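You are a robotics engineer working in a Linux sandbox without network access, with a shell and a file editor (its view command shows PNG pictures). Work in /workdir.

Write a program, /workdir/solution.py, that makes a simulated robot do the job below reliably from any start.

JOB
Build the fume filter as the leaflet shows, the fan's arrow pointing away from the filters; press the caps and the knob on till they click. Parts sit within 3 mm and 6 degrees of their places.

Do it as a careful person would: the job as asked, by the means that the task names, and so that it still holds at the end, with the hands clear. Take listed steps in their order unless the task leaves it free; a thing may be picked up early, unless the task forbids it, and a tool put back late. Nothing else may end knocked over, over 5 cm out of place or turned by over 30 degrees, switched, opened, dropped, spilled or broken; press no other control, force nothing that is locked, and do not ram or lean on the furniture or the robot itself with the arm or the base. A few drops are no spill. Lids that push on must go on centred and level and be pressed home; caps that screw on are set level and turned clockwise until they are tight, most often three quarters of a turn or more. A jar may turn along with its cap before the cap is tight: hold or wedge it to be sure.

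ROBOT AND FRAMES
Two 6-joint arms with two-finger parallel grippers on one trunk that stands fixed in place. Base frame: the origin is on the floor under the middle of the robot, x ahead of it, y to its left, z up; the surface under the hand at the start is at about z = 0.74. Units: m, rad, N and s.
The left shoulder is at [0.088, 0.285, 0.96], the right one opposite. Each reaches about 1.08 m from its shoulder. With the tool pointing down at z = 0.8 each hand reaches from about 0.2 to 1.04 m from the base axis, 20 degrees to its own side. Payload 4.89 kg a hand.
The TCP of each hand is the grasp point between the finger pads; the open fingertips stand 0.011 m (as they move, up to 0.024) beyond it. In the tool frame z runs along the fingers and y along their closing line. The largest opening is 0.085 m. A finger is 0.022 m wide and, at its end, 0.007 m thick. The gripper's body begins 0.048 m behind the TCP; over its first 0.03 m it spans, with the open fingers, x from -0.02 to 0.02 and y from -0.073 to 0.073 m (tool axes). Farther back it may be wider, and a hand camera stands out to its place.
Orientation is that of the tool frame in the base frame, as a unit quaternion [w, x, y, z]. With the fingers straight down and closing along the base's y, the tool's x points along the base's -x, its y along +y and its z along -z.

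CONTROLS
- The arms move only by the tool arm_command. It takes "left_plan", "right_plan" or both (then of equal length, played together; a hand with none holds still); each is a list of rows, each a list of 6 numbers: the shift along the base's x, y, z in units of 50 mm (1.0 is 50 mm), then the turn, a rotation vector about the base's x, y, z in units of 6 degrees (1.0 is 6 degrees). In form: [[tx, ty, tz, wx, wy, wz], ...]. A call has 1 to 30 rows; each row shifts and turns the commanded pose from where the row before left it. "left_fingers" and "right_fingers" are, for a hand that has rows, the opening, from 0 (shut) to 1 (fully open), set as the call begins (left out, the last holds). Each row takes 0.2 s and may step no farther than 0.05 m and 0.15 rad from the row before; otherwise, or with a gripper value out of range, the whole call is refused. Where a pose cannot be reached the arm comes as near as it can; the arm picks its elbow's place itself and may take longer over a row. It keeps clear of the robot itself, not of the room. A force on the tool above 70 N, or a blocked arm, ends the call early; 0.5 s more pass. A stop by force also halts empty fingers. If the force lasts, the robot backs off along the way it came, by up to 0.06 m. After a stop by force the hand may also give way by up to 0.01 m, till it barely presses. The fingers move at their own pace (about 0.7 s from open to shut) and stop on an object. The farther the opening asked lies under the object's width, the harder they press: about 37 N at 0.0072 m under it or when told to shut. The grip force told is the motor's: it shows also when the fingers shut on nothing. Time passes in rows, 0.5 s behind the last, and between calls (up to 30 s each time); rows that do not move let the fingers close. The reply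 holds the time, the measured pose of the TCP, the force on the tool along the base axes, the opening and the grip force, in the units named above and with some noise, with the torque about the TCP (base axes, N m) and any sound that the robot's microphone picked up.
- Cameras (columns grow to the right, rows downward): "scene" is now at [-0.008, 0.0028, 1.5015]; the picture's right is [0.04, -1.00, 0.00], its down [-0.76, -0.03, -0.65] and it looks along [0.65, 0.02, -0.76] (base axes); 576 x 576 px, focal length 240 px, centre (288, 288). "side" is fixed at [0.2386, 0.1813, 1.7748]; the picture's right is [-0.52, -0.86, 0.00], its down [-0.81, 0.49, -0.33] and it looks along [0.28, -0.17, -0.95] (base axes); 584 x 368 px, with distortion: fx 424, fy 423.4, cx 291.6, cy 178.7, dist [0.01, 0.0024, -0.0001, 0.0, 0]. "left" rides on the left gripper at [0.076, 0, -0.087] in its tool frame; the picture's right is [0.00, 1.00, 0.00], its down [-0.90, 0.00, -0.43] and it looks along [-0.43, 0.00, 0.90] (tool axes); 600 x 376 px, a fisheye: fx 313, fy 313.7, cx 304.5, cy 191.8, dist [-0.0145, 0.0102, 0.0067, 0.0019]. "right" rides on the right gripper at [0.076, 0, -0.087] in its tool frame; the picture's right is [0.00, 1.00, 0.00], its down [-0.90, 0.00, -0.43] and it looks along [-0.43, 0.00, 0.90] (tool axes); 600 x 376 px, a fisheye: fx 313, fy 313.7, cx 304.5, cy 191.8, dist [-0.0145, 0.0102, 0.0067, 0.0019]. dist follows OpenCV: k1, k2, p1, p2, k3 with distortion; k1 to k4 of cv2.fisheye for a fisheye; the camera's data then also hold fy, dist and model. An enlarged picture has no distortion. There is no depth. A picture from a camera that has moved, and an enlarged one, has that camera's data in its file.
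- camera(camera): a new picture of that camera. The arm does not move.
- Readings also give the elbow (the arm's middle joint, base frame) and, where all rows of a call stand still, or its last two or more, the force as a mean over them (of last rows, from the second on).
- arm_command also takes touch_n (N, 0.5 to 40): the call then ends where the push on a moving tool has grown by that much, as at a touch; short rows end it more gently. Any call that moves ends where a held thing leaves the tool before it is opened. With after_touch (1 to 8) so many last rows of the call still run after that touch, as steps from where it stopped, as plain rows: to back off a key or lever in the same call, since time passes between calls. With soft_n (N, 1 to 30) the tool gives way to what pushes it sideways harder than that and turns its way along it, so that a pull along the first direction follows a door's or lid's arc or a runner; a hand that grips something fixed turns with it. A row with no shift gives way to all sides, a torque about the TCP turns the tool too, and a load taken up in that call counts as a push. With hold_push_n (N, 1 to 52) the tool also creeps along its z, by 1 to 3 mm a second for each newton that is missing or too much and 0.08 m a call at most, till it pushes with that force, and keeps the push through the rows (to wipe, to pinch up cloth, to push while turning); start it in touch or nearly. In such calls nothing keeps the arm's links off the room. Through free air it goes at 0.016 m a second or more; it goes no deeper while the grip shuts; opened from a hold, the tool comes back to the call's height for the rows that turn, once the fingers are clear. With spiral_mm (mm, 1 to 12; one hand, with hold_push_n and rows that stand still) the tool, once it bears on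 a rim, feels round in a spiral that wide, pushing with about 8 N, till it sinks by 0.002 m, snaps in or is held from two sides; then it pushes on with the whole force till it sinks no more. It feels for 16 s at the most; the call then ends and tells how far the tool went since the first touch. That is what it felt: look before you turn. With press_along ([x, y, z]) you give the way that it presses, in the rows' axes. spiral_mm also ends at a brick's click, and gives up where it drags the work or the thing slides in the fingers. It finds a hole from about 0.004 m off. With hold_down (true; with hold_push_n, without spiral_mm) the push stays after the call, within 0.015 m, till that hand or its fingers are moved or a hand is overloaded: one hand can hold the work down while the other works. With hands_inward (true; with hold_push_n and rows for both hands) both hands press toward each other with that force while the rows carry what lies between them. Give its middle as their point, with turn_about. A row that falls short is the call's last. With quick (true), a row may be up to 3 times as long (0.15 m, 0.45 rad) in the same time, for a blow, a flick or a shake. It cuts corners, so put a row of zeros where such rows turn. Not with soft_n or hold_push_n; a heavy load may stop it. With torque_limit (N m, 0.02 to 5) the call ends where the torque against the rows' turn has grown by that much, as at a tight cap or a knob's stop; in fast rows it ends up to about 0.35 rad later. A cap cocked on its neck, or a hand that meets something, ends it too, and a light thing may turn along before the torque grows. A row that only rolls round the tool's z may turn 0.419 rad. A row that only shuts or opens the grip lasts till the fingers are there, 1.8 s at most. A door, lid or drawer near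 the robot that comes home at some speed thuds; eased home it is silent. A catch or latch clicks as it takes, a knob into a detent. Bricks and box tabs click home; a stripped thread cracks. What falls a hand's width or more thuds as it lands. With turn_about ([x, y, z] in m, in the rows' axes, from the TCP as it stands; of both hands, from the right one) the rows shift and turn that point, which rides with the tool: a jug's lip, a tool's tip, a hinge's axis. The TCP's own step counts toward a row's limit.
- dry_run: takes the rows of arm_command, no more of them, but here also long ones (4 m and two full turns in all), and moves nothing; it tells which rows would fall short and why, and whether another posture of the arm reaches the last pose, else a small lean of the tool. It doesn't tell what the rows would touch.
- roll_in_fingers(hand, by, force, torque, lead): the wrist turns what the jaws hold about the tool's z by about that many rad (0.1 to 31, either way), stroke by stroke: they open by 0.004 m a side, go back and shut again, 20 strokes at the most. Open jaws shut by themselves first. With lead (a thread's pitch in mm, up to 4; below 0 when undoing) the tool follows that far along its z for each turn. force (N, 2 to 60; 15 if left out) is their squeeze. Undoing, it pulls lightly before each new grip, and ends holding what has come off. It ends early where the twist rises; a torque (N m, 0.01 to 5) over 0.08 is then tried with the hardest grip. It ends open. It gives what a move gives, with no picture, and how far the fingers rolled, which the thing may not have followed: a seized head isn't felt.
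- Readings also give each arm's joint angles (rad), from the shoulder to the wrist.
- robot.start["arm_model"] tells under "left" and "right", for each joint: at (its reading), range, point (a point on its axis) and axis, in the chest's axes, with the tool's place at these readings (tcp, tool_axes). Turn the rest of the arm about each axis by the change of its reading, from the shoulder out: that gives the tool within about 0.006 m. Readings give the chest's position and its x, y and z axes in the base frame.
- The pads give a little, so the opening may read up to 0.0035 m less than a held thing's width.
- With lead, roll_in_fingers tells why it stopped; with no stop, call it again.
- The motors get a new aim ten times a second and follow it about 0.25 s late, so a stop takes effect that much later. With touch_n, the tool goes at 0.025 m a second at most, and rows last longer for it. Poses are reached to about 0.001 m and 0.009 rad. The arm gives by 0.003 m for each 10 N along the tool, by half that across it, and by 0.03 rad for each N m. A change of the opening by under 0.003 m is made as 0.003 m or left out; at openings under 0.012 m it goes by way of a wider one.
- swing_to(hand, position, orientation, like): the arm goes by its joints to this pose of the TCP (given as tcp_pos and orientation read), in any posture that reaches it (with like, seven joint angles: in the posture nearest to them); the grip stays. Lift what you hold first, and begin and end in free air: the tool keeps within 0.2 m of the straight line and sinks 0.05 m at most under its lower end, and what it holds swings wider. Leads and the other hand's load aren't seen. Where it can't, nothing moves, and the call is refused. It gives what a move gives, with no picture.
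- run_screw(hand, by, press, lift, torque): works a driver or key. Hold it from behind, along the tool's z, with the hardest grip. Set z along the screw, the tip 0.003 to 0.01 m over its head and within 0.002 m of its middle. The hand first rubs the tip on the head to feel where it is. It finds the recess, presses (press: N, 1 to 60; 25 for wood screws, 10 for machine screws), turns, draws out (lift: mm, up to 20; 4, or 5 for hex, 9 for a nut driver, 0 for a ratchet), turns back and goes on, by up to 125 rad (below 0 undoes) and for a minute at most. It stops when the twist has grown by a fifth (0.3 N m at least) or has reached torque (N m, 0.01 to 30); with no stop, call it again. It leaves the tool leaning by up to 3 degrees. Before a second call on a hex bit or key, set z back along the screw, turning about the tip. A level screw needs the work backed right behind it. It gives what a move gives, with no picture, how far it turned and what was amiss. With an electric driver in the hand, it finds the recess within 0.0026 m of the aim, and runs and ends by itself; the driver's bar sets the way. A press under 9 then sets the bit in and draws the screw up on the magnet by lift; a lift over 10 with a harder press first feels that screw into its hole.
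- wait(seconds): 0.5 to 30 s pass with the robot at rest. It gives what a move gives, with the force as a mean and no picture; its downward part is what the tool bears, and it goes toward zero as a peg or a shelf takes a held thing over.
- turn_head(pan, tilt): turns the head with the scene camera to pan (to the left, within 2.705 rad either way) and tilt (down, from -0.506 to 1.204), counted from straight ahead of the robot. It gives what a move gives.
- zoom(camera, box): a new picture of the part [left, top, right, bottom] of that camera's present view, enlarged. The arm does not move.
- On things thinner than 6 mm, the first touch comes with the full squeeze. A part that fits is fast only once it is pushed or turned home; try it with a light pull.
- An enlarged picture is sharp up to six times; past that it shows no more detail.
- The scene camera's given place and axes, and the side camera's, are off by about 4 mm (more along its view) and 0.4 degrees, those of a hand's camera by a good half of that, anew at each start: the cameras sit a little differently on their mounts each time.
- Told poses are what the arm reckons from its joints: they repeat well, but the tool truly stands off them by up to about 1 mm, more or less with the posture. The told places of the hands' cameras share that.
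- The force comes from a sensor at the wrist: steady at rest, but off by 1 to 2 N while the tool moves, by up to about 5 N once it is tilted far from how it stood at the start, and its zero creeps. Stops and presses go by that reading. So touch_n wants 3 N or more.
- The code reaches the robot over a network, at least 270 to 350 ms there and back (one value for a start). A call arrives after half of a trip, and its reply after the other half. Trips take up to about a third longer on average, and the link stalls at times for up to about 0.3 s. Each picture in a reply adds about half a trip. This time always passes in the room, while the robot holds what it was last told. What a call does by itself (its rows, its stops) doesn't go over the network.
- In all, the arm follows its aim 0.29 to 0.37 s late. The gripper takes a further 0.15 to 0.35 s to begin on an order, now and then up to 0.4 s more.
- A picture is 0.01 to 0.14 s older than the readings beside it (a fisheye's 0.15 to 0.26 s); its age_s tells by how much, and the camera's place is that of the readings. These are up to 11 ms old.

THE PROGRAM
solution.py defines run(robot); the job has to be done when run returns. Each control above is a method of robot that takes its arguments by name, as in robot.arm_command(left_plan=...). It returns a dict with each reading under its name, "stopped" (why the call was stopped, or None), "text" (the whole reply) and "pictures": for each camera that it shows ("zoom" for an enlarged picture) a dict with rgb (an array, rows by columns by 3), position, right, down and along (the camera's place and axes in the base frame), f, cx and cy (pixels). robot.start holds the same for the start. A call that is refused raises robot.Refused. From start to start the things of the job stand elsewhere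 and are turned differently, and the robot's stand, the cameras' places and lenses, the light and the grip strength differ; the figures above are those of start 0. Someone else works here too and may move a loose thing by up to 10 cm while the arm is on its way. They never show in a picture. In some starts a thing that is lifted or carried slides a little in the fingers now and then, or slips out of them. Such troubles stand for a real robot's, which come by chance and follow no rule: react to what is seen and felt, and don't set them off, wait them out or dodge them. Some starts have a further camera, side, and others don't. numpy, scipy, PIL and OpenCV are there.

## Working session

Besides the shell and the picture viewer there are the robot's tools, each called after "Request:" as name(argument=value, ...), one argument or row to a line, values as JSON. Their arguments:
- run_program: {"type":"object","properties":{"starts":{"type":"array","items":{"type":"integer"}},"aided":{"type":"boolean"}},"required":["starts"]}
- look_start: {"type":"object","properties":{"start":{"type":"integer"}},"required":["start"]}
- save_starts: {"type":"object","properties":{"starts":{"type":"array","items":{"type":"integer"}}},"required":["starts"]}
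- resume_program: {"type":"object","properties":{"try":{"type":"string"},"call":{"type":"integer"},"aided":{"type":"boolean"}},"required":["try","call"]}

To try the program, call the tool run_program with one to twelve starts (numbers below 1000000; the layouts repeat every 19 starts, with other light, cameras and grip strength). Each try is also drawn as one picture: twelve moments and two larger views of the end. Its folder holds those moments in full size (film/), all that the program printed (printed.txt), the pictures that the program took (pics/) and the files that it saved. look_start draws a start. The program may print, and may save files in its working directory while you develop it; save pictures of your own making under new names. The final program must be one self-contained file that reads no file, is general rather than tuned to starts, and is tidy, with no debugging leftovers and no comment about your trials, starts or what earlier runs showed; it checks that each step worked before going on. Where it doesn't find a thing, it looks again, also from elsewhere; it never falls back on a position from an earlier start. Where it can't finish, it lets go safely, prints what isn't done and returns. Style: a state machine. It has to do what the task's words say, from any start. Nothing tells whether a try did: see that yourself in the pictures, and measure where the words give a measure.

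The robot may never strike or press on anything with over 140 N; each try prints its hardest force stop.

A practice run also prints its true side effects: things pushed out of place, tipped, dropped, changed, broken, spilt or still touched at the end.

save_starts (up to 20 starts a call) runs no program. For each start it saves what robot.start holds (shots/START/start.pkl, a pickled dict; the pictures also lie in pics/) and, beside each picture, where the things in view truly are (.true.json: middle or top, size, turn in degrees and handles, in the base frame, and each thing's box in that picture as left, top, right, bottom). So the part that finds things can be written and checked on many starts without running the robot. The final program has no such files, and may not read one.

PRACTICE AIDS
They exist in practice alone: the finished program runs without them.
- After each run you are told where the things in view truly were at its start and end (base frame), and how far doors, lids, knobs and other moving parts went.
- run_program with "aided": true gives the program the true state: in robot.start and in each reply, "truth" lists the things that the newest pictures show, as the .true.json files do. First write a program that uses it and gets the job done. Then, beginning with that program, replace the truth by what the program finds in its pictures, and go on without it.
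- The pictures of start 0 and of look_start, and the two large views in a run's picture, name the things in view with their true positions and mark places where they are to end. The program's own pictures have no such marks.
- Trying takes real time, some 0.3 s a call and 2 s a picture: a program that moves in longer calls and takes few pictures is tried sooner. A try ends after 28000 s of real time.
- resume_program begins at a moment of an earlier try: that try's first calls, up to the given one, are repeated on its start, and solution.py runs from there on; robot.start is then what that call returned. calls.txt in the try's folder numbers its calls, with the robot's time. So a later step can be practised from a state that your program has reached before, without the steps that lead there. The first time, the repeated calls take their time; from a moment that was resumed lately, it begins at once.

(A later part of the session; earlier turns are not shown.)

```bash
cd /workdir && cat dev/src/30_arm.py dev/src/40_plan.py
```

```text
# ---------------------------------------------------------------- arms

FULL_OPENING = 0.0853
WRIST_TO_TCP, WRIST_LINK, WRIST_OFFSET, ARM_LENGTH = 0.242, 0.1, 0.134, 0.817
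HALF_TABLE = 0.64
CARRY_Z = TABLE_Z + 0.135
STILL = [0.0] * 6


def fingertip(opening):
    """How far the fingertips stand beyond the TCP."""
    return 0.0244 - 0.057 + np.sqrt(0.057 ** 2 - (opening / 2 - 0.0053) ** 2)


def gripper_boxes(opening):
    """In the tool frame: the two pads and fingers, then the knuckles, the body, the wrist and the camera."""
    y, tip = opening / 2 / MM, fingertip(opening) / MM
    return ([box(-11, 11, s * y, s * (y + 7), tip - 38, tip) for s in (-1, 1)]
            + [box(-9, 9, s * (y + 7), s * (y + 13.2), tip - 40, tip - 6) for s in (-1, 1)]
            + [box(-19, 19, s * min(y, max(y - 14, 10)), s * (y + 32), -52, tip - 39) for s in (-1, 1)]
            + [box(-20, 20, -73, 73, -90, -50), box(-36, 36, -36, 36, -290, -76),
               box(30, 100, -15, 15, -120, -76), box(-59, -30, -18, 18, -120, -74)])


class Slipped(Exception):
    """The held part has left the fingers."""


class Arm:
    """An arm with its gripper and camera. load holds the boxes of what it carries, in the tool frame."""

    def __init__(self, robot, name):
        self.robot, self.name = robot, name
        self.side = 1 if name == "left" else -1
        self.shoulder = np.array(robot.start["chest position"]) + robot.start["arm_model"][name]["point"][0]
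        self.middle, self.keep_out, self.load, self.clicked = -0.07 * self.side, [], [], False
        self.read(robot.start)
        self.lens = robot.start["pictures"][name]
        self.mount = inverse(self.pose) @ camera_pose(self.lens)
        self.correction = np.eye(4)

    def read(self, reply):
        w, x, y, z = reply[self.name + "_orientation"]
        self.pose = pose(reply[self.name + "_tcp_pos"], Rotation.from_quat([x, y, z, w]).as_matrix())
        self.opening = reply[self.name + "_opening"]
        self.clicked |= any("heard" in line and ("snap" in line or "click" in line) for line in reply["text"].splitlines())
        if self.load and (self.opening < 0.001 or "left the tool" in str(reply["stopped"])):
            self.load = []
            raise Slipped
        return reply

    def posture(self, T):
        """For a tool pose: the reach that is left, the arm's heading, its last joint's angle and points along its wrist."""
        wrist = T[:3, 3] - WRIST_TO_TCP * T[:3, 2]
        out = wrist - self.shoulder
        pan = heading(out) + self.side * np.arcsin(WRIST_OFFSET / max(np.hypot(out[0], out[1]), 1.5 * WRIST_OFFSET))
        across = np.array([-np.sin(pan), np.cos(pan), 0])
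        link = unit(np.cross(T[:3, 2], across))
        span = np.linalg.norm(out - WRIST_LINK * link + self.side * WRIST_OFFSET * across)
        roll = np.arctan2(link @ -T[:3, 1], -link @ T[:3, 0])
        housing = wrist - WRIST_LINK * link + self.side * np.linspace(-0.04, 0.2, 7)[:, None] * across
        return ARM_LENGTH - span, pan, roll, housing

    def reaches(self, T, spare=0.006):
        """Whether the arm can take a pose with its wrist over the table, beyond whose end a wall may stand."""
        left, _, roll, housing = self.posture(T)
        return spare < left < 0.52 and abs(roll) < 2.9 and self.side * (housing[-1, 1] - self.middle) < HALF_TABLE

    @property
    def rest(self):
        return pose([0.35, self.middle + 0.42 * self.side, 1.17], DOWN)

    def way(self, start, goal):
        """Poses from start to goal, a row apart, turning the way round that the last joint allows."""
        tilts = [swing(-Z, T[:3, 2]) for T in (start, goal)]
        yaws = [heading(-turn(-t) @ T[:3, 0]) for t, T in zip(tilts, (start, goal))]
        allowed = sum(self.posture(goal)[1:3]) - sum(self.posture(start)[1:3])
        spin = allowed + wrap(yaws[1] - yaws[0] - allowed)
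        angle = np.hypot(spin, np.linalg.norm(tilts[1] - tilts[0])) * 1.1
        count = int(max(np.linalg.norm(goal[:3, 3] - start[:3, 3]) / 0.045, angle / 0.14)) + 1
        return [pose(start[:3, 3] + s * (goal[:3, 3] - start[:3, 3]),
                     turn(tilts[0] + s * (tilts[1] - tilts[0])) @ turn((yaws[0] + s * spin) * Z) @ DOWN)
                for s in np.arange(1, count + 1) / count]

    def aloft(self, T):
        """The nearest pose within reach in which gripper and load clear all that stands on the table."""
        points = corners(gripper_boxes(0.02) + self.load)
        T = shifted(T, max(CARRY_Z - apply(T, points)[:, 2].min(), 0) * Z)
        for _ in range(80):
            left, _, _, housing = self.posture(T)
            if self.side * (housing[-1, 1] - self.middle) > HALF_TABLE:
                T = shifted(T, -3 * MM * self.side * Y)
            elif left < 0.004 or distance(apply(T, points), self.keep_out) < 0.012:
                T = shifted(T, 3 * MM * level(self.shoulder - T[:3, 3]))
            else:
                break
        return T

    def play(self, steps, opening=None, **options):
        """Runs rows given as shift (m) and turn (rad); tells whether a stop ended them."""
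        steps = np.array(steps, float)
        shifts = np.diff(np.round(np.cumsum(steps[:, :3], 0), 4), axis=0, prepend=0)
        rows = np.c_[shifts / 0.05, np.degrees(steps[:, 3:]) / 6].tolist()
        if opening is not None:
            options[self.name + "_fingers"] = float(np.clip(opening / FULL_OPENING, 0, 1))
        for first in range(0, len(rows), 30):
            if self.read(self.robot.arm_command(**{self.name + "_plan": rows[first:first + 30]}, **options))["stopped"]:
                return True
        return False

    def move(self, *goals, opening=None, **options):
        path = [self.pose]
        for goal in goals:
            path += self.way(path[-1], goal)
        return self.play([difference(b, a) for a, b in zip(path, path[1:])] + [STILL] * 2, opening, **options)

    def travel(self, goal, opening=None):
        """Goes up, across and down to the goal; tells whether it got there."""
        for _ in range(2):
            up, over = self.aloft(self.pose), self.aloft(goal)
            stopped = self.move(up, up, *[self.aloft(T) for T in self.way(up, over)], over, goal, opening=opening)
            if stopped or near(self.pose, goal, 4 * MM, 0.04):
                return not stopped
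        return False

    def park(self):
        if not near(self.pose, self.aloft(self.rest), 0.03, 0.1):
            self.travel(self.aloft(self.rest))

    def shift(self, d, step=0.04, **options):
        count = int(np.linalg.norm(d) / step) + 1
        return self.play([np.r_[np.asarray(d) / count, 0, 0, 0]] * count + [STILL], **options)

    def fingers(self, opening):
        """Sets the opening and waits till the fingers stand."""
        self.play([STILL] * 5, opening)
        for _ in range(4):
            before = self.opening
            self.play([STILL])
            if abs(self.opening - before) < 0.3 * MM:
                break

    def settle(self, goal, point, rise, within=0.2 * MM, angle=0.003):
        """Brings a point of the tool frame exactly over its place at the goal pose.

        The arm leaves out very small steps, so each correction is made as the end of a larger one, rise higher up.
        """
        for attempt in range(10):
            spin = difference(goal, self.pose)[3:]
            turning = np.abs(spin) > np.array([0.008, 0.008, angle]) * (1 + attempt / 8)
            spin = spin * turning
            miss = apply(goal, point) - self.pose[:3, 3] - turn(spin) @ self.pose[:3, :3] @ point
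            moving = np.r_[np.abs(miss[:2]) > within * (1 + attempt / 8), False]
            if not (moving.any() or turning.any()):
                return
            away = np.r_[moving * 10 * MM * np.array([-1, self.side, 0]), turning * np.array([0.04, 0.04, 0.09])]
            back = np.r_[miss * moving - away[:3], turn_of(turn(spin) @ turn(-away[3:]))]
            count = int(rise / 0.04) + 1
            up, down = np.r_[rise * Z, 0, 0, 0] / count, np.r_[(miss[2] - rise) * Z, 0, 0, 0] / count
            self.play([up] * count + [away, STILL, back, STILL] + [down] * count + [STILL])

    def facing(self, target, eye):
        """A tool pose near eye in which the camera looks at the target, with the tool as upright as can be."""
        for _ in range(40):
            options = []
            for yaw in np.radians(np.arange(-120, 121, 15)):
                R = turn(yaw * Z) @ DOWN
                lean = swing(R @ self.mount[:3, :3] @ unit(Z - 0.1 * Y), unit(target - eye))
                T = pose(eye - turn(lean) @ R @ self.mount[:3, 3], turn(lean) @ R)
                if self.reaches(T, 0.02):
                    options.append((np.linalg.norm(lean) + 0.12 * abs(yaw), T))
            if options:
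                return min(options, key=lambda option: option[0])[1]
            eye = eye + 0.015 * level(np.array([0.5, self.middle + 0.2 * self.side, 0]) - eye)
        return self.pose

    def eye(self, T=None):
        return (self.pose if T is None else T) @ self.mount @ self.correction

    def pixels(self, points):
        """Where points lie in the hand camera's whole (fisheye) picture."""
        local = apply(inverse(self.eye()), points)
        radius = np.maximum(np.hypot(local[:, 0], local[:, 1]), 1e-9)
        theta = np.arctan2(radius, local[:, 2])
        return local[:, :2] * (self.lens["f"] * theta / radius)[:, None] + [self.lens["cx"], self.lens["cy"]]

    def look(self, points, margin=0.0):
        """An enlarged picture of the part of the view that holds these points, with a margin around them."""
        height, width = self.lens["rgb"].shape[:2]
        around = (np.reshape(points, (-1, 1, 3)) + margin * np.array(AXES)).reshape(-1, 3)
        reply = self.robot.zoom(camera=self.name, box=square_around(self.pixels(around), width, height))
        return Picture(reply["pictures"]["zoom"], self, placed(self.pose, gripper_boxes(self.opening)))


# ---------------------------------------------------------------- choosing hand and grasp

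# A window is held by its upper edge and let go this far above its seat: lower down the fingers would meet the filters.
WINDOW_DROP = 20.5 * MM
CLEAR_Z = TABLE_Z + 0.105
TILTS = np.radians([0, 10, -10, 20, -20, 28, -28, 36, -36, 45, -45])


@dataclass(eq=False)
class Grasp:
    """The tool's pose in a part's frame, the width between the pads, and the opening for letting go on the base."""
    tool: np.ndarray
    width: float
    cost: float

    @property
    def opening(self):
        return min(self.width + 11 * MM, FULL_OPENING)

    @property
    def release(self):
        return max(self.width + 3.5 * MM, 13 * MM)


@dataclass
class Move:
    """One carry: the part goes from its pose to the goal, which is its place or a spot for taking it anew."""
    cost: float
    part: Part
    arm: Arm
    grasp: Grasp
    start: np.ndarray
    goal: np.ndarray
    final: bool


@functools.cache
def gripper_skin(opening):
    boxes = gripper_boxes(opening)
    return skin(boxes[:4], 3 * MM), skin(boxes[4:], 8 * MM)


def round_grasps(shape):
    """Grasps of a cap or knob: the lower corner of the leaning fingertips goes down beside it almost to its floor."""
    for (closing, up), tilt in itertools.product([(s * Y, up) for s in (1, -1) for up in AXES[:4]] + [(Z, X), (-Z, X)], TILTS):
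        side, width, share = np.cross(up, closing), 2 * abs(closing @ shape.half), abs(tilt) / TILTS.max()
        R = turn(tilt * closing) @ np.c_[side, closing, -up]
        way = 1 if R[:, 0] @ up <= 0 else -1
        corner = ((2.5 - share) * MM - abs(up @ shape.half)) * up + way * (11 - 7 * share) * MM * side
        yield Grasp(pose(corner - R @ [way * 11 * MM, 0, fingertip(width)], R), width, 0.0)


@functools.cache
def grasps(shape):
    """Grasps over each face of a shape, leaning about the line along which the fingers close."""
    if not shape.folds:
        return list(round_grasps(shape))
    middle, half = (3 * MM * Z, np.array([38, 7, 11]) * MM) if shape is LID else (np.zeros(3), shape.half)
    depth = WINDOW_DROP - 0.5 * MM if shape is WINDOW else 22 * MM
    slides = (14,) if shape is WINDOW else (0, -18, 18) if shape.size[1] in (86, 88) else (0,)
    found = []
    for closing, up in itertools.product(AXES, [Z] if shape is LID else AXES):
        width, top = 2 * abs(closing @ half), abs(up @ half)
        if closing @ up or width > 0.082 or shape is LID and closing[0]:
            continue
        side, inset = np.cross(up, closing), min(depth / 2, top)
        for tilt, slide in itertools.product(TILTS, slides):
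            R = turn(tilt * closing) @ np.c_[side, closing, -up]
            reach = (min(depth, 2 * top - min(top, 2.5 * MM)) - inset - 11 * MM * abs(np.sin(tilt))) / np.cos(tilt)
            tool = pose(middle + (top - inset) * up + slide * MM * side + (reach - fingertip(width)) * R[:, 2], R)
            if abs(slide) * MM < abs(side @ half) and distance(apply(tool, gripper_skin(width)[1]), shape.boxes) > 2 * MM:
                found.append(Grasp(tool, width, 0.5 * (slide != slides[0]) + (width > 0.05)))
    return found


def hover(tool):
    """The pose above a grasp from which the fingers come down by feel."""
    up = unit(Z - tool[2, 1] * tool[:3, 1])
    return shifted(tool, max(0.035, CLEAR_Z + 0.025 - tool[2, 3]) * up)


def alike(shape, T):
    """All poses in which a shape looks as it does at T."""
    folds = shape.folds or 24
    return [T @ pose(R=turn(2 * np.pi * k / folds * Z) @ turn(flip * np.pi * X))
            for k in range(folds) for flip in range(1 + shape.reversible)]


class Relief:
    """How high things stand around a place, on a millimetre grid that is turned like the place."""
    SIZE = 900

    def __init__(self, T, boxes, floor=TABLE_Z):
        self.boxes = boxes
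        self.to_grid = inverse(pose(T[:3, 3] * [1, 1, 0], turn(heading(T[:3, 0]) * Z)))
        heights = np.full((self.SIZE, self.SIZE), floor, np.float32)
        for points in sorted((apply(self.to_grid, corners([b])) for b in boxes), key=lambda points: points[:, 2].max()):
            hull = cv2.convexHull(((points[:, :2] / MM + self.SIZE / 2) * 16).astype(np.int32))
            cv2.fillConvexPoly(heights, hull, max(points[:, 2].max(), floor), shift=4)
        self.heights = {margin: cv2.dilate(heights, np.ones((2 * margin + 1,) * 2)) for margin in (0, 3, 10, 45)}

    def gap(self, points, margin):
        """How far the points stay above everything within margin (mm) of them."""
        cells = np.clip(apply(self.to_grid, points)[:, :2] / MM + self.SIZE / 2 + 0.5, 0, self.SIZE - 1).astype(int)
        return (points[:, 2] - self.heights[margin][cells[:, 1], cells[:, 0]]).min()


def hold_costs(shape, poses, arms, relief, clutter, on_base):
    """For each arm and grasp, how awkward it is to hold a shape in the best of these poses, and which that is."""
    costs = np.full((len(poses), len(arms), len(grasps(shape))), np.inf)
    for (i, T), (k, grasp) in itertools.product(enumerate(poses), enumerate(grasps(shape))):
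        tool = T @ grasp.tool
        if tool[2, 2] > -0.66 or abs(tool[2, 1]) > 0.4:
            continue
        opening = grasp.release if on_base else grasp.opening
        fingers, body = (apply(tool, points) for points in gripper_skin(opening))
        if relief.gap(fingers, 0) < 0.3 * MM or relief.gap(body, 3) < 3 * MM:
            continue
        cost = (np.arccos(min(-tool[2, 2], 1)) / 0.5) ** 2 + 0.7 * (relief.gap(fingers, 3) < 0) + 0.7 * (relief.gap(body, 10) < 8 * MM)
        x, y, z = apply(inverse(tool), clutter).T
        touched = (np.abs(x) < 13 * MM) & (np.abs(y) > grasp.width / 2 - 3 * MM) & (np.abs(y) < opening / 2 + 15 * MM) & (z < fingertip(grasp.width))
        cost += 0.5 * min(touched.sum(), 12)
        cost += 1.5 * hidden(T[None, :3, 3] + 0.015 * Z, arms[0].eye(shifted(tool, 0.03 * Z))[:3, 3], relief.boxes, 0)[0]
        high = shifted(tool, (CARRY_Z + 0.005 - bottom(shape, T)) * Z)
        for j, (arm, other) in enumerate(zip(arms, arms[::-1])):
            _, _, roll, housing = arm.posture(tool)
            apart = np.linalg.norm(np.array([tool[:2, 3], housing[0, :2]]) - other.rest[:2, 3], axis=1).min()
            if (arm.reaches(tool) and arm.reaches(high if on_base else hover(tool))
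                    and relief.gap(housing, 45) > 0.06 and apart > 0.26):
                stretch = min(np.exp(-arm.posture(high)[0] / 0.015), 2)
                costs[i, j, k] = cost + 0.08 * roll ** 2 + stretch + 3 * max(-arm.side * (tool[1, 3] - arm.middle), 0)
    return costs.min(0), costs.argmin(0)


def resting_poses(shape, spot):
    """The ways in which a shape can be set down safely at a spot on the table. A round part may drop a little."""
    ups = [Z] if shape in (LID, POST) else [up for up in AXES if shape.half[up == 0].min() > 4.5 * MM] if shape.folds else [Z, X]
    return [pose(spot + (abs(up @ shape.half) + 5.5 * MM * (not shape.folds)) * Z, turn(yaw * Z) @ upended(up))
            for up in ups for yaw in np.radians(np.arange(0, 360, 30))]


def plan(part, goal, arms, others, spot, barred):
    """The first carry of the easiest way to bring a part to its goal, by way of the spot if there is one."""
    shape, nothing = part.shape, np.zeros((0, 3))
    own = np.array([grasp.cost for grasp in grasps(shape)])
    starts, goals = alike(shape, part.pose), alike(shape, shifted(goal, WINDOW_DROP * (shape is WINDOW) * Z))
    floor = min(bottom(shape, part.pose), TABLE_Z + TRAY)
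    first, which = hold_costs(shape, starts, arms, Relief(part.pose, others, floor), part.clutter, False)
    for (j, k), i in np.ndenumerate(which):
        first[j, k] += own[k] + 3 * sum(near(starts[i] @ grasps(shape)[k].tool, tool, 0.025, 0.3) for tool in barred)
    last, ending = hold_costs(shape, goals, arms, Relief(goal, others), nothing, True)

    def finishing(T):
        """A part that has a top goes to the base only after it has been seen standing upright."""
        return last if shape.reversible or T[2, 2] > 0.9 else last + np.inf

    rests, by_rest = resting_poses(shape, spot) if spot is not None else [], []
    if rests:
        relief, onward = Relief(pose(spot), others), np.inf
        holds = np.array([hold_costs(shape, [T], arms, relief, nothing, False)[0] for T in rests])
        for _ in range(3):
            to_go = (holds + own + np.minimum([finishing(T) for T in rests], onward)).min((1, 2))
            by_rest = holds + 3 + to_go[:, None, None]
            onward = by_rest.min(0)
    totals = first + np.array([finishing(part.pose), *by_rest])
    n, j, k = np.unravel_index(totals.argmin(), totals.shape)
    destination = rests[n - 1] if n else alike(shape, goal)[ending[j, k]]
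    return Move(totals[n, j, k], part, arms[j], grasps(shape)[k], starts[which[j, k]], destination, n == 0)
```

```bash
cd /workdir && cat dev/src/50_task.py
```

```text
# ---------------------------------------------------------------- the job

# How far (mm) a part sinks from its first contact to its seat.
ENTRY = {POST: ROD_TOP - PLATE, SCREEN: 8, PLEATED: 8, CARBON: 8, FAN: 8, GRILLE: POST_TOP - PLATE, WINDOW: POST_TOP - PLATE,
         LID: ROD_TOP - POST_TOP, CAP: ROD_TOP - LID_TOP, KNOB: SHAFT_TOP - COLLAR_TOP}
# Where a held part leaves its place in view (mm): away from the camera, to the side, and above its first contact.
VANTAGE = {WINDOW: (0, 40, 20), LID: (0, 110, 25), CAP: (0, 0, 30), KNOB: (0, 0, 30)}
SEARCH_ORDER = (FAN, CARBON, SCREEN, LID, GRILLE, POST, PLEATED, WINDOW, CAP, KNOB)
SEATED = 2.5 * MM
MOST_VISITS = 16


class Head:
    correction = np.eye(4)


class GiveUp(Exception):
    """The job can't be finished."""


class Job:
    """The state machine: each state is a method that does its part of the work and returns the next state."""

    def __init__(self, robot):
        self.robot = robot
        self.arms = [Arm(robot, "left"), Arm(robot, "right")]
        self.arm, self.base, self.move, self.held, self.last_seen = self.arms[0], None, None, None, None
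        self.leaflet, self.loose, self.built, self.barred, self.phantoms = [], [], [], [], []
        self.steps, self.visits = list(STEPS), Counter()
        self.ready, self.doubt, self.sweeps, self.misses = False, 6, 0, 0

    def run(self):
        state = self.find_base
        while state:
            try:
                state = self.enter(state)
            except Slipped:
                state = self.recover
            except (GiveUp, self.robot.Refused) as reason:
                print(f"Stopped: {reason}.")
                state = None if state == self.finish else self.finish
        print("Not done: " + ", ".join(shape.name for shape, _ in self.steps) if self.steps else "The fume filter is built.")

    def enter(self, state):
        self.visits[state] += 1
        if self.visits[state] > MOST_VISITS * (1 + (state == self.choose)):
            raise GiveUp(f"no headway with the {self.shape.name}")
        return state()

    # ---- what is known about the table

    @property
    def shape(self):
        return self.steps[0][0]

    @property
    def seat(self):
        return self.base @ self.steps[0][1]

    def boxes(self, but=None):
        """Everything that stands on the table."""
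        built = BASE.boxes + [b for shape, T in self.built for b in placed(T, shape.boxes)]
        return placed(self.base, built) + self.leaflet + [b for part in self.loose if part is not but for b in part.boxes]

    def screens(self, but=None):
        """Everything that can't be seen through."""
        loose = [b for part in self.loose if part is not but and part.shape is not WINDOW for b in part.boxes]
        return placed(self.base, assembly(self.built).boxes) + self.leaflet + loose

    def plausible(self, shape, T, gap):
        """Whether a part can be there: not inside something else, and not where a closer look has shown none."""
        solids = [(B, half) for B, half in self.boxes() if half.min() > 2 * MM]
        return distance(core(shape, T), solids) > gap and not any(s is shape and near(T, K, 0.012, np.pi) for s, K in self.phantoms)

    def areas(self):
        return [self.base[:3, 3] + d for d in ([-0.02, 0.31, 0], [-0.02, -0.31, 0], [-0.05, 0, 0])]

    def free_spot(self, part):
        """The roomiest place on the bare table between the base and the robot."""
        spots = [self.base[:3, 3] + [x, y, 0] for x in (-0.19, -0.18, -0.17) for y in (0, -0.025, 0.025, -0.05, 0.05)]
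        return max(spots, key=lambda spot: distance(spot[None] + 0.01 * Z, self.boxes(part), 0.07))

    def target(self):
        """Where the held part belongs, turned as planned. A panel belongs between its two posts, wherever they stand."""
        at = self.steps[0][1]
        if self.shape in (GRILLE, WINDOW):
            posts = sorted((T for shape, T in self.built if shape is POST), key=lambda T: abs((T[:3, 3] - at[:3, 3]) @ at[:3, 0]))
            a, b = (mouth(T, at[:3, 3]) for T in posts[:2])
            line = level(a - b) * np.sign((a - b) @ at[:3, 1])
            at = pose(np.r_[(a + b)[:2] / 2, at[2, 3]], turn(swing(at[:3, 1], line)) @ at[:3, :3])
        return min(alike(self.shape, self.base @ at), key=lambda T: np.linalg.norm(difference(T, self.move.goal)[3:]))

    def height(self):
        """How far the held part is above its seat."""
        return (self.arm.pose @ self.held)[2, 3] - self.seat[2, 3]

    # ---- looking

    def use(self, arm):
        for other in self.arms:
            if other is not arm:
                other.park()
        self.arm = arm

    def views(self, centre, reach, variant=0):
        """Pictures of an area from three sides."""
        self.use(self.arms[int(centre[1] < self.base[1, 3])])
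        target, pictures = np.r_[centre[:2], TABLE_Z + 0.04], []
        for d in ([-0.16, -0.17 * self.arm.side, 0.4], [0, 0, 0.42], [-0.16, 0.17 * self.arm.side, 0.4]):
            d = turn(0.7 * variant * Z) @ d * (0.55 + 1.8 * reach)
            self.arm.travel(self.arm.facing(target, target + d), FULL_OPENING)
            pictures.append(self.arm.look(target + reach * np.array([X, -X, Y, -Y])))
        return pictures

    def take_stock(self, pictures, centre, reach, floors=(TRAY, 0)):
        """Forgets the loose parts that are no longer where they were, and looks around a point for those that are missing."""
        for part in list(self.loose):
            others = self.screens(part)
            if sum(picture.shows(corners(part.boxes), others).mean() for picture in pictures) > 1.2:
                T, merit = sight(part.shape, part.pose, pictures, (2, 2, 1, 1, 1, 2), others)
                if merit < 0.7 * SEEN:
                    self.loose.remove(part)
        low, high = centre[:2] - reach, np.minimum(centre[:2] + reach, self.base[:2, 3] + [0.28, 1])
        for shape in SEARCH_ORDER:
            missing = sum(step[0] is shape for step in self.steps) - sum(part.shape is shape for part in self.loose)
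            if missing > 0:
                self.loose += find(shape, missing, pictures, low, high, TABLE_Z + np.array(floors), self.screens(), self.plausible)

    def measure_base(self, pictures, spread, others=()):
        T, support = fit(assembly(self.built), self.base, pictures, (spread, spread, 0.7, 0.05, 0.05, spread / 2.5), others)
        if support > 0.45:
            self.base = pose(T[:3, 3], turn(heading(T[:3, 0]) * Z))
        return support > 0.45

    def side_view(self):
        """A picture of the window's place from the other hand, whose camera is put right by the base in it."""
        other, middle = self.arms[self.arm is self.arms[0]], self.seat[:3, 3] + 0.05 * Z
        ways = [np.array([-np.cos(a), other.side * np.sin(a), 0]) for a in np.radians([50, 35, 65, 90])]
        way = max(ways, key=lambda way: min(abs(way @ self.seat[:3, 0]), 0.6))
        view = other.facing(middle, middle + 0.33 * way + 0.21 * Z)
        if not near(other.pose, view, 0.02, 0.1):
            other.travel(view, FULL_OPENING)
        picture = other.look(corners(placed(self.base, [box(-115, 115, -65, 65, 0, 200)])))
        picture.blockers += placed(self.arm.pose, gripper_boxes(self.arm.opening))
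        T, support = fit(assembly(self.built), self.base, [picture], (2, 2, 2, 0.05, 0.05, 0.2))
        if support > 0.45:
            picture.told = self.base @ inverse(T) @ picture.told
        return picture

    def look_at_load(self):
        return self.arm.look(apply(self.arm.pose, corners(self.arm.load)), 0.012)

    def measure_held(self, pictures, may_have_slid=True):
        """Corrects the held part's pose in the hand, by much only where the pictures show that it slid."""
        start, axes, others = self.arm.pose @ self.held, self.arm.pose[:3, :3], self.screens()
        T, support = fit(self.shape, start, pictures, (0.6, 0.35, 0.5, 0.35, 0.4, 0.2), others, axes)
        for drop in (0, 7 * MM, 14 * MM) if may_have_slid else ():
            slid, better = fit(self.shape, shifted(start, -drop * Z), pictures, (4, 0.35, 4, 0.35, 4, 0.3), others, axes)
            if better > max(support + 0.06, 0.45):
                T, support = slid, better
        self.held = inverse(self.arm.pose) @ T
        self.arm.load = placed(self.held, self.shape.boxes)

    def look_past(self, spread, close):
        """Measures the held part and the base in the same view. A window, seen edge on, needs the other hand's view too."""
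        arm, shape = self.arm, self.shape
        opening = corners([(shifted(self.seat, (ENTRY[shape] * MM - shape.half[2]) * Z), shape.half * [1, 1, 0])])
        pictures = [self.look_at_load(), arm.look(opening, 0.06)]
        found = self.measure_base(pictures, spread, placed(arm.pose, arm.load))
        if shape is not WINDOW:
            self.measure_held(pictures[:1])
        elif close and found:
            self.measure_held([pictures[0], self.side_view()])
        return found

    def vantage(self, height):
        """The tool's pose for looking past the held part at its place."""
        back, aside, _ = VANTAGE.get(self.shape, (20, 0, 0))
        tool = self.target() @ inverse(self.held)
        across = tool[:3, 1] * np.sign(tool[:3, 1] @ (self.arm.shoulder - tool[:3, 3]))
        return shifted(tool, height * Z + (aside * level(across) - back * level(tool[:3, 0])) * MM)

    # ---- states

    def find_base(self):
        """Looks from the head for the base, with whatever stands on it, and for the leaflet behind it."""
        for arm in self.arms:
            if arm.load:
                arm.travel(arm.aloft(pose(self.areas()[arm.side < 0], arm.pose[:3, :3])))
            else:
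                arm.park()
        for pan, tilt in ((0, 0.8), (0.25, 0.8), (-0.25, 0.8), (0, 1.0)):
            self.robot.turn_head(pan=pan, tilt=tilt)
            pictures = [Picture(self.robot.zoom(camera="scene", box=[168, 158, 408, 398])["pictures"]["zoom"], Head, [])]
            starts = [K @ inverse(at) for shape, at in [(BASE, np.eye(4))] + self.built if shape in (BASE, LID)
                      for _, T in likely_places(shape, np.eye(3), TABLE_Z + bottom(shape, at), pictures, (0.4, -0.4), (1.1, 0.4), count=4)
                      for K in alike(shape, T)]
            fits = [fit(assembly(self.built), T, pictures, (5, 5, 0.1, 0.1, 0.1, 3)) for T in starts]
            T, support = max(fits, key=lambda found: found[1], default=(None, 0))
            if support > 0.5:
                self.base, self.doubt, middle = T, 12, T[:2, 3]
                for _, L in likely_places(LEAFLET, np.eye(3), TABLE_Z, pictures, middle + [0.08, -0.18], middle + [0.3, 0.18], count=1):
                    self.leaflet = self.leaflet or placed(L, LEAFLET.boxes)
                return self.carry if self.arm.load else self.choose if self.ready else self.get_ready
        raise GiveUp("the base can't be seen")

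    def get_ready(self):
        """Calibrates each hand's camera on the base and surveys the table."""
        survey = []
        for arm in self.arms:
            arm.middle, arm.keep_out = self.base[1, 3], self.leaflet
        for arm, area in zip(self.arms, self.areas()):
            self.use(arm)
            over, pictures = np.r_[self.base[:2, 3], TABLE_Z + 0.24], []
            back = level(arm.shoulder - over)
            while arm.posture(pose(over, DOWN))[0] < 0.03:
                over = over + 0.01 * back
            aside = 0.1 * np.cross(Z, back)
            for yaw, d in ((-1.7, 0), (0, aside + 0.04 * back), (0, -aside + 0.04 * back), (0, 0), (1.7, 0)):
                arm.travel(pose(over + d, turn((heading(-back) + yaw) * Z) @ DOWN), FULL_OPENING)
                pictures.append(arm.look(apply(self.base, corners([box(-120, 120, -114, 70, 0, 30)]))))
            self.base, good = calibrate(arm, pictures, self.base, (20, 20, 0.01, 0.01, 0.01, 5))
            if good < 4:
                return self.find_base
            survey += self.views(area, 0.25)
        self.take_stock(survey, self.base[:3, 3], np.array([0.3, 0.62]))
        order = [shape for shape, _ in STEPS]
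        self.steps.sort(key=lambda step: (order.index(step[0]), -(self.base @ step[1])[0, 3] * (step[0] is not CARBON)))
        self.ready, self.doubt = True, 6
        return self.choose

    def choose(self):
        """Picks the part, the hand and the grasp for the next step."""
        if not self.steps:
            return self.finish
        parts = [part for part in self.loose if part.shape is self.shape]
        if not parts:
            return self.search
        moves = [plan(part, self.seat, self.arms, self.boxes(part), None, self.barred) for part in parts]
        self.move = min(moves, key=lambda move: move.cost + 3 * (move.part.merit < SURE))
        if self.move.cost > 4.5:
            part = self.move.part
            self.move = plan(part, self.seat, self.arms, self.boxes(part), self.free_spot(part), self.barred)
        if np.isinf(self.move.cost):
            return self.doubt_part()
        self.use(self.move.arm)
        return self.approach

    def doubt_part(self):
        part = self.move.part
        self.loose.remove(part)
        self.phantoms.append((part.shape, part.pose))
        self.last_seen = part.pose[:3, 3]
        return self.search

    def search(self):
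        """Looks for the next part: first where it was last, then all over the table, each time from other sides."""
        if self.last_seen is not None:
            centre, reach, variant, self.last_seen = self.last_seen, 0.16, 0, None
        else:
            centre = self.areas()[(self.sweeps + (self.shape in (POST, WINDOW, LID))) % 3]
            reach, variant = 0.25, (1, -1, 0)[self.sweeps // 3 % 3]
            self.sweeps += 1
            if self.sweeps % 3 == 0:
                self.phantoms = []
        floors = [TRAY, 0]
        if np.linalg.norm(centre[:2] - self.base[:2, 3]) < 0.2:
            floors += [20 * MM] + [T[2, 3] + (shape.half[2] if shape is CARBON else -8 * MM) for shape, T in self.built[6::7]]
        self.take_stock(self.views(centre, reach, variant), centre, 1.2 * reach, floors)
        return self.choose

    def approach(self):
        """Looks at the part from just above it and lowers the open fingers around it."""
        arm, move, part = self.arm, self.move, self.move.part
        tool = move.start @ move.grasp.tool
        arm.travel(arm.aloft(shifted(tool, max(CARRY_Z - tool[2, 3] + 0.03, 0.06) / tool[2, 2] * tool[:3, 2])), FULL_OPENING)
        pictures = [arm.look(corners(part.boxes), 0.02)]
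        T, part.merit = sight(part.shape, move.start, pictures, (4, 4, 1, 1, 1, 4), self.screens(part))
        if part.merit < SEEN + 0.05:
            self.barred.append(tool)
            return self.doubt_part()
        part.pose = move.start = rested(part.shape, T)
        tool = part.pose @ move.grasp.tool
        above = hover(tool)
        up = unit(difference(above, tool)[:3])
        arrived = arm.travel(above, move.grasp.opening)
        if arrived:
            arm.settle(above, np.zeros(3), 0.005, 0.6 * MM, 0.012)
            if arm.shift((tool[2, 3] - arm.pose[2, 3]) / up[2] * up, 0.004, touch_n=5):
                arm.shift(1.5 * MM * up)
        if not arrived or arm.pose[2, 3] - tool[2, 3] > min(part.shape.half[2] / 2, 0.009):
            self.barred.append(tool)
            arm.shift(0.04 * up)
            return self.choose
        return self.grip

    def grip(self):
        """Closes the fingers, checks the width of what they hold and lifts it."""
        arm, move = self.arm, self.move
        arm.fingers(0)
        self.loose.remove(move.part)
        self.last_seen, self.misses = move.part.pose[:3, 3], 0
        up = unit(Z - arm.pose[2, 1] * arm.pose[:3, 1])
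        if not -4 * MM < arm.opening - move.grasp.width < 2.5 * MM:
            self.barred.append(arm.pose)
            arm.fingers(max(move.grasp.opening, arm.opening + 6 * MM))
            arm.shift(0.04 * up)
            return self.search
        self.held = squeezed(inverse(arm.pose) @ move.start)
        arm.load = placed(self.held, self.shape.boxes)
        arm.shift(0.04 * up, 0.01)
        return self.carry if move.final else self.set_down

    def set_down(self):
        """Stands the part on the table, to be taken with another grasp or by the other hand."""
        arm, move = self.arm, self.move
        arm.travel(arm.aloft(move.goal @ inverse(self.held)))
        self.measure_held([self.look_at_load()], self.shape is not WINDOW)
        above = shifted(move.goal, 0.025 * Z) @ inverse(self.held)
        arm.travel(above)
        arm.settle(above, self.held[:3, 3], 0.005, 0.5 * MM, 0.012)
        arm.shift(-0.034 * Z, 0.002, touch_n=4)
        move.part.pose, move.part.clutter = landed(self.shape, arm.pose @ self.held), np.zeros((0, 3))
        self.loose.append(move.part)
        arm.load = []
        arm.fingers(move.grasp.opening)
        arm.shift(0.04 * Z, 0.02)
        return self.choose

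    def put_back(self):
        """Returns the held part to where it was taken from, for a new try with another grasp."""
        self.barred.append(self.move.start @ self.move.grasp.tool)
        self.move.goal = self.move.start
        return self.set_down

    def carry(self):
        """Brings the part high over its place and makes sure that the base is still there."""
        self.arm.travel(self.arm.aloft(self.vantage(0)))
        if not self.look_past(self.doubt, close=False):
            return self.find_base
        self.doubt = 6
        return self.align

    def align(self):
        """Measures once more from close by and sets the part exactly over its place."""
        arm, entry = self.arm, ENTRY[self.shape] * MM
        view = self.vantage(entry + VANTAGE.get(self.shape, (0, 0, 20))[2] * MM)
        arm.move(shifted(view, max(arm.pose[2, 3] - view[2, 3], 0) * Z), view, view)
        if not self.look_past(1.5, close=True):
            return self.carry
        aside = turn(2.4 * self.misses * Z) @ X * 0.7 * MM * (self.misses > 1)
        goal = shifted(self.target(), (entry + 0.012) * Z + aside) @ inverse(self.held)
        arm.move(shifted(goal, (view[2, 3] - goal[2, 3]) * Z), goal, goal)
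        foot = apply(self.held, -self.shape.half[2] * upper_axis(arm.pose @ self.held))
        arm.settle(goal, foot, 0.085 if ENTRY[self.shape] == 8 else 0.008)
        return self.insert if near(arm.pose, goal, 4 * MM, 0.04) else self.put_back

    def insert(self):
        """Lowers the part into its place by feel; a cap or the knob is then pressed till it clicks."""
        arm, entry, end = self.arm, ENTRY[self.shape] * MM, WINDOW_DROP if self.shape is WINDOW else -2.5 * MM
        stages = [(entry - 4 * MM, 1.5 * MM), (max(end + 4 * MM, 12 * MM), 5 * MM)] * (entry > 0.02) + [(end, 1.5 * MM)]
        arm.clicked = False
        for height, step in stages:
            if arm.shift((height - self.height()) * Z, step, touch_n=6):
                break
        if self.shape in (CAP, KNOB):
            arm.play([STILL] * 10, hold_push_n=35, press_along=[0, 0, -1])
        if not arm.clicked and self.height() > max(end, 0) + SEATED and self.shape is not WINDOW:
            self.measure_held([self.look_at_load()])
        if arm.clicked or self.height() < max(end, 0) + SEATED:
            return self.release
        self.misses += 1
        arm.shift((entry + 0.015 - self.height()) * Z, 0.01)
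        return self.carry if self.misses < 6 else self.put_back

    def release(self):
        self.arm.load = []
        self.arm.fingers(self.move.grasp.release)
        self.arm.shift(0.03 * Z, 0.01)
        return self.check

    def check(self):
        """Looks whether the part sits in its place, stands too high or isn't there."""
        arm, shape, seat = self.arm, self.shape, self.target()
        arm.travel(arm.aloft(shifted(seat @ self.move.grasp.tool, (0.05 + WINDOW_DROP * (shape is WINDOW)) * Z)))
        arm.fingers(FULL_OPENING)
        pictures = [arm.look(corners(placed(seat, shape.boxes)), 0.03)]
        self.measure_base(pictures, 2, placed(seat, shape.boxes))
        seat, pictures = self.target(), pictures + [self.side_view() for _ in range(shape is WINDOW)]
        T, support = fit(shape, seat, pictures, (0.6, 0.6, 0.3, 0.4, 0.4, 3 if shape is POST else 0.6), self.screens())
        for rise in np.arange(0.005, min(ENTRY[shape] * MM + 0.003, 0.04), 0.01):
            high, better = fit(shape, shifted(seat, rise * Z), pictures, (1, 1, 4, 1, 1, 3), self.screens())
            if better > support + 0.06:
                T, support = high, better
        if support < (0.7 if shape.folds and shape is not POST else 0.55):
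            self.last_seen = seat[:3, 3]
            return self.search
        if near(T, seat, SEATED, np.radians(4)) and (arm.clicked or shape.folds or self.visits[self.press]):
            self.built.append((shape, inverse(self.base) @ T))
            self.steps.pop(0)
            self.visits, self.sweeps, self.barred, self.last_seen = Counter(), 0, [], None
            return self.choose
        self.move.part.pose, self.move.part.clutter = T, np.zeros((0, 3))
        if self.visits[self.press] < 2:
            return self.press
        self.loose.append(self.move.part)
        return self.choose

    def press(self):
        """Pushes a part that stands too high down with the shut fingers."""
        arm, shape = self.arm, self.shape
        top = self.move.part.pose[:3, 3] + shape.half[2] * Z
        tool = pose(top, (self.target() @ self.move.grasp.tool)[:3, :3])
        tool = shifted(tool, (0.012 - apply(tool, gripper_skin(0)[0])[:, 2].min() + top[2]) * Z - fingertip(0) * tool[:3, 2] * [1, 1, 0])
        arm.travel(tool, 0)
        arm.shift((self.seat[2, 3] + shape.half[2] - top[2] - 0.014) * Z, 0.002, touch_n=8)
        arm.play([STILL] * 10, hold_push_n=12 if shape.folds else 45, press_along=[0, 0, -1])
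        arm.shift(0.03 * Z, 0.01)
        return self.check

    def recover(self):
        """The part has slipped out: it has either dropped into its place or has to be found again."""
        fallen = self.arm.pose @ self.held
        self.last_seen, self.arm.clicked = fallen[:3, 3], False
        self.arm.shift(0.03 * Z, 0.01)
        return self.check if self.move.final and np.linalg.norm(difference(fallen, self.seat)[:2]) < 5 * MM else self.search

    def finish(self):
        """Puts down what is still held and takes the hands away."""
        if self.arm.load:
            self.move.goal = self.move.start
            self.set_down()
        for arm in self.arms:
            arm.park()


def squeezed(held):
    """A part's pose in the tool frame once the pads have centred it and turned it flat against them."""
    across = max(AXES, key=lambda axis: held[1, :3] @ axis)
    return pose(held[:3, 3] * [1, 0, 1], turn(swing(held[:3, :3] @ across, Y)) @ held[:3, :3])


def landed(shape, T):
    """Where a part comes to rest that is let go just above the table or a tray."""
    height = bottom(shape, T) - TABLE_Z
    return rested(shape, shifted(T, (TRAY * (height > TRAY - 1.5 * MM) - height) * Z))


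def mouth(post, toward):
    """The upper end of the post's slot that faces a point."""
    faces = [apply(post, POST.half * (axis + upper_axis(post))) for axis in (X, -X, Y, -Y)]
    return min(faces, key=lambda face: np.linalg.norm(face - toward))


def run(robot):
    Job(robot).run()
```

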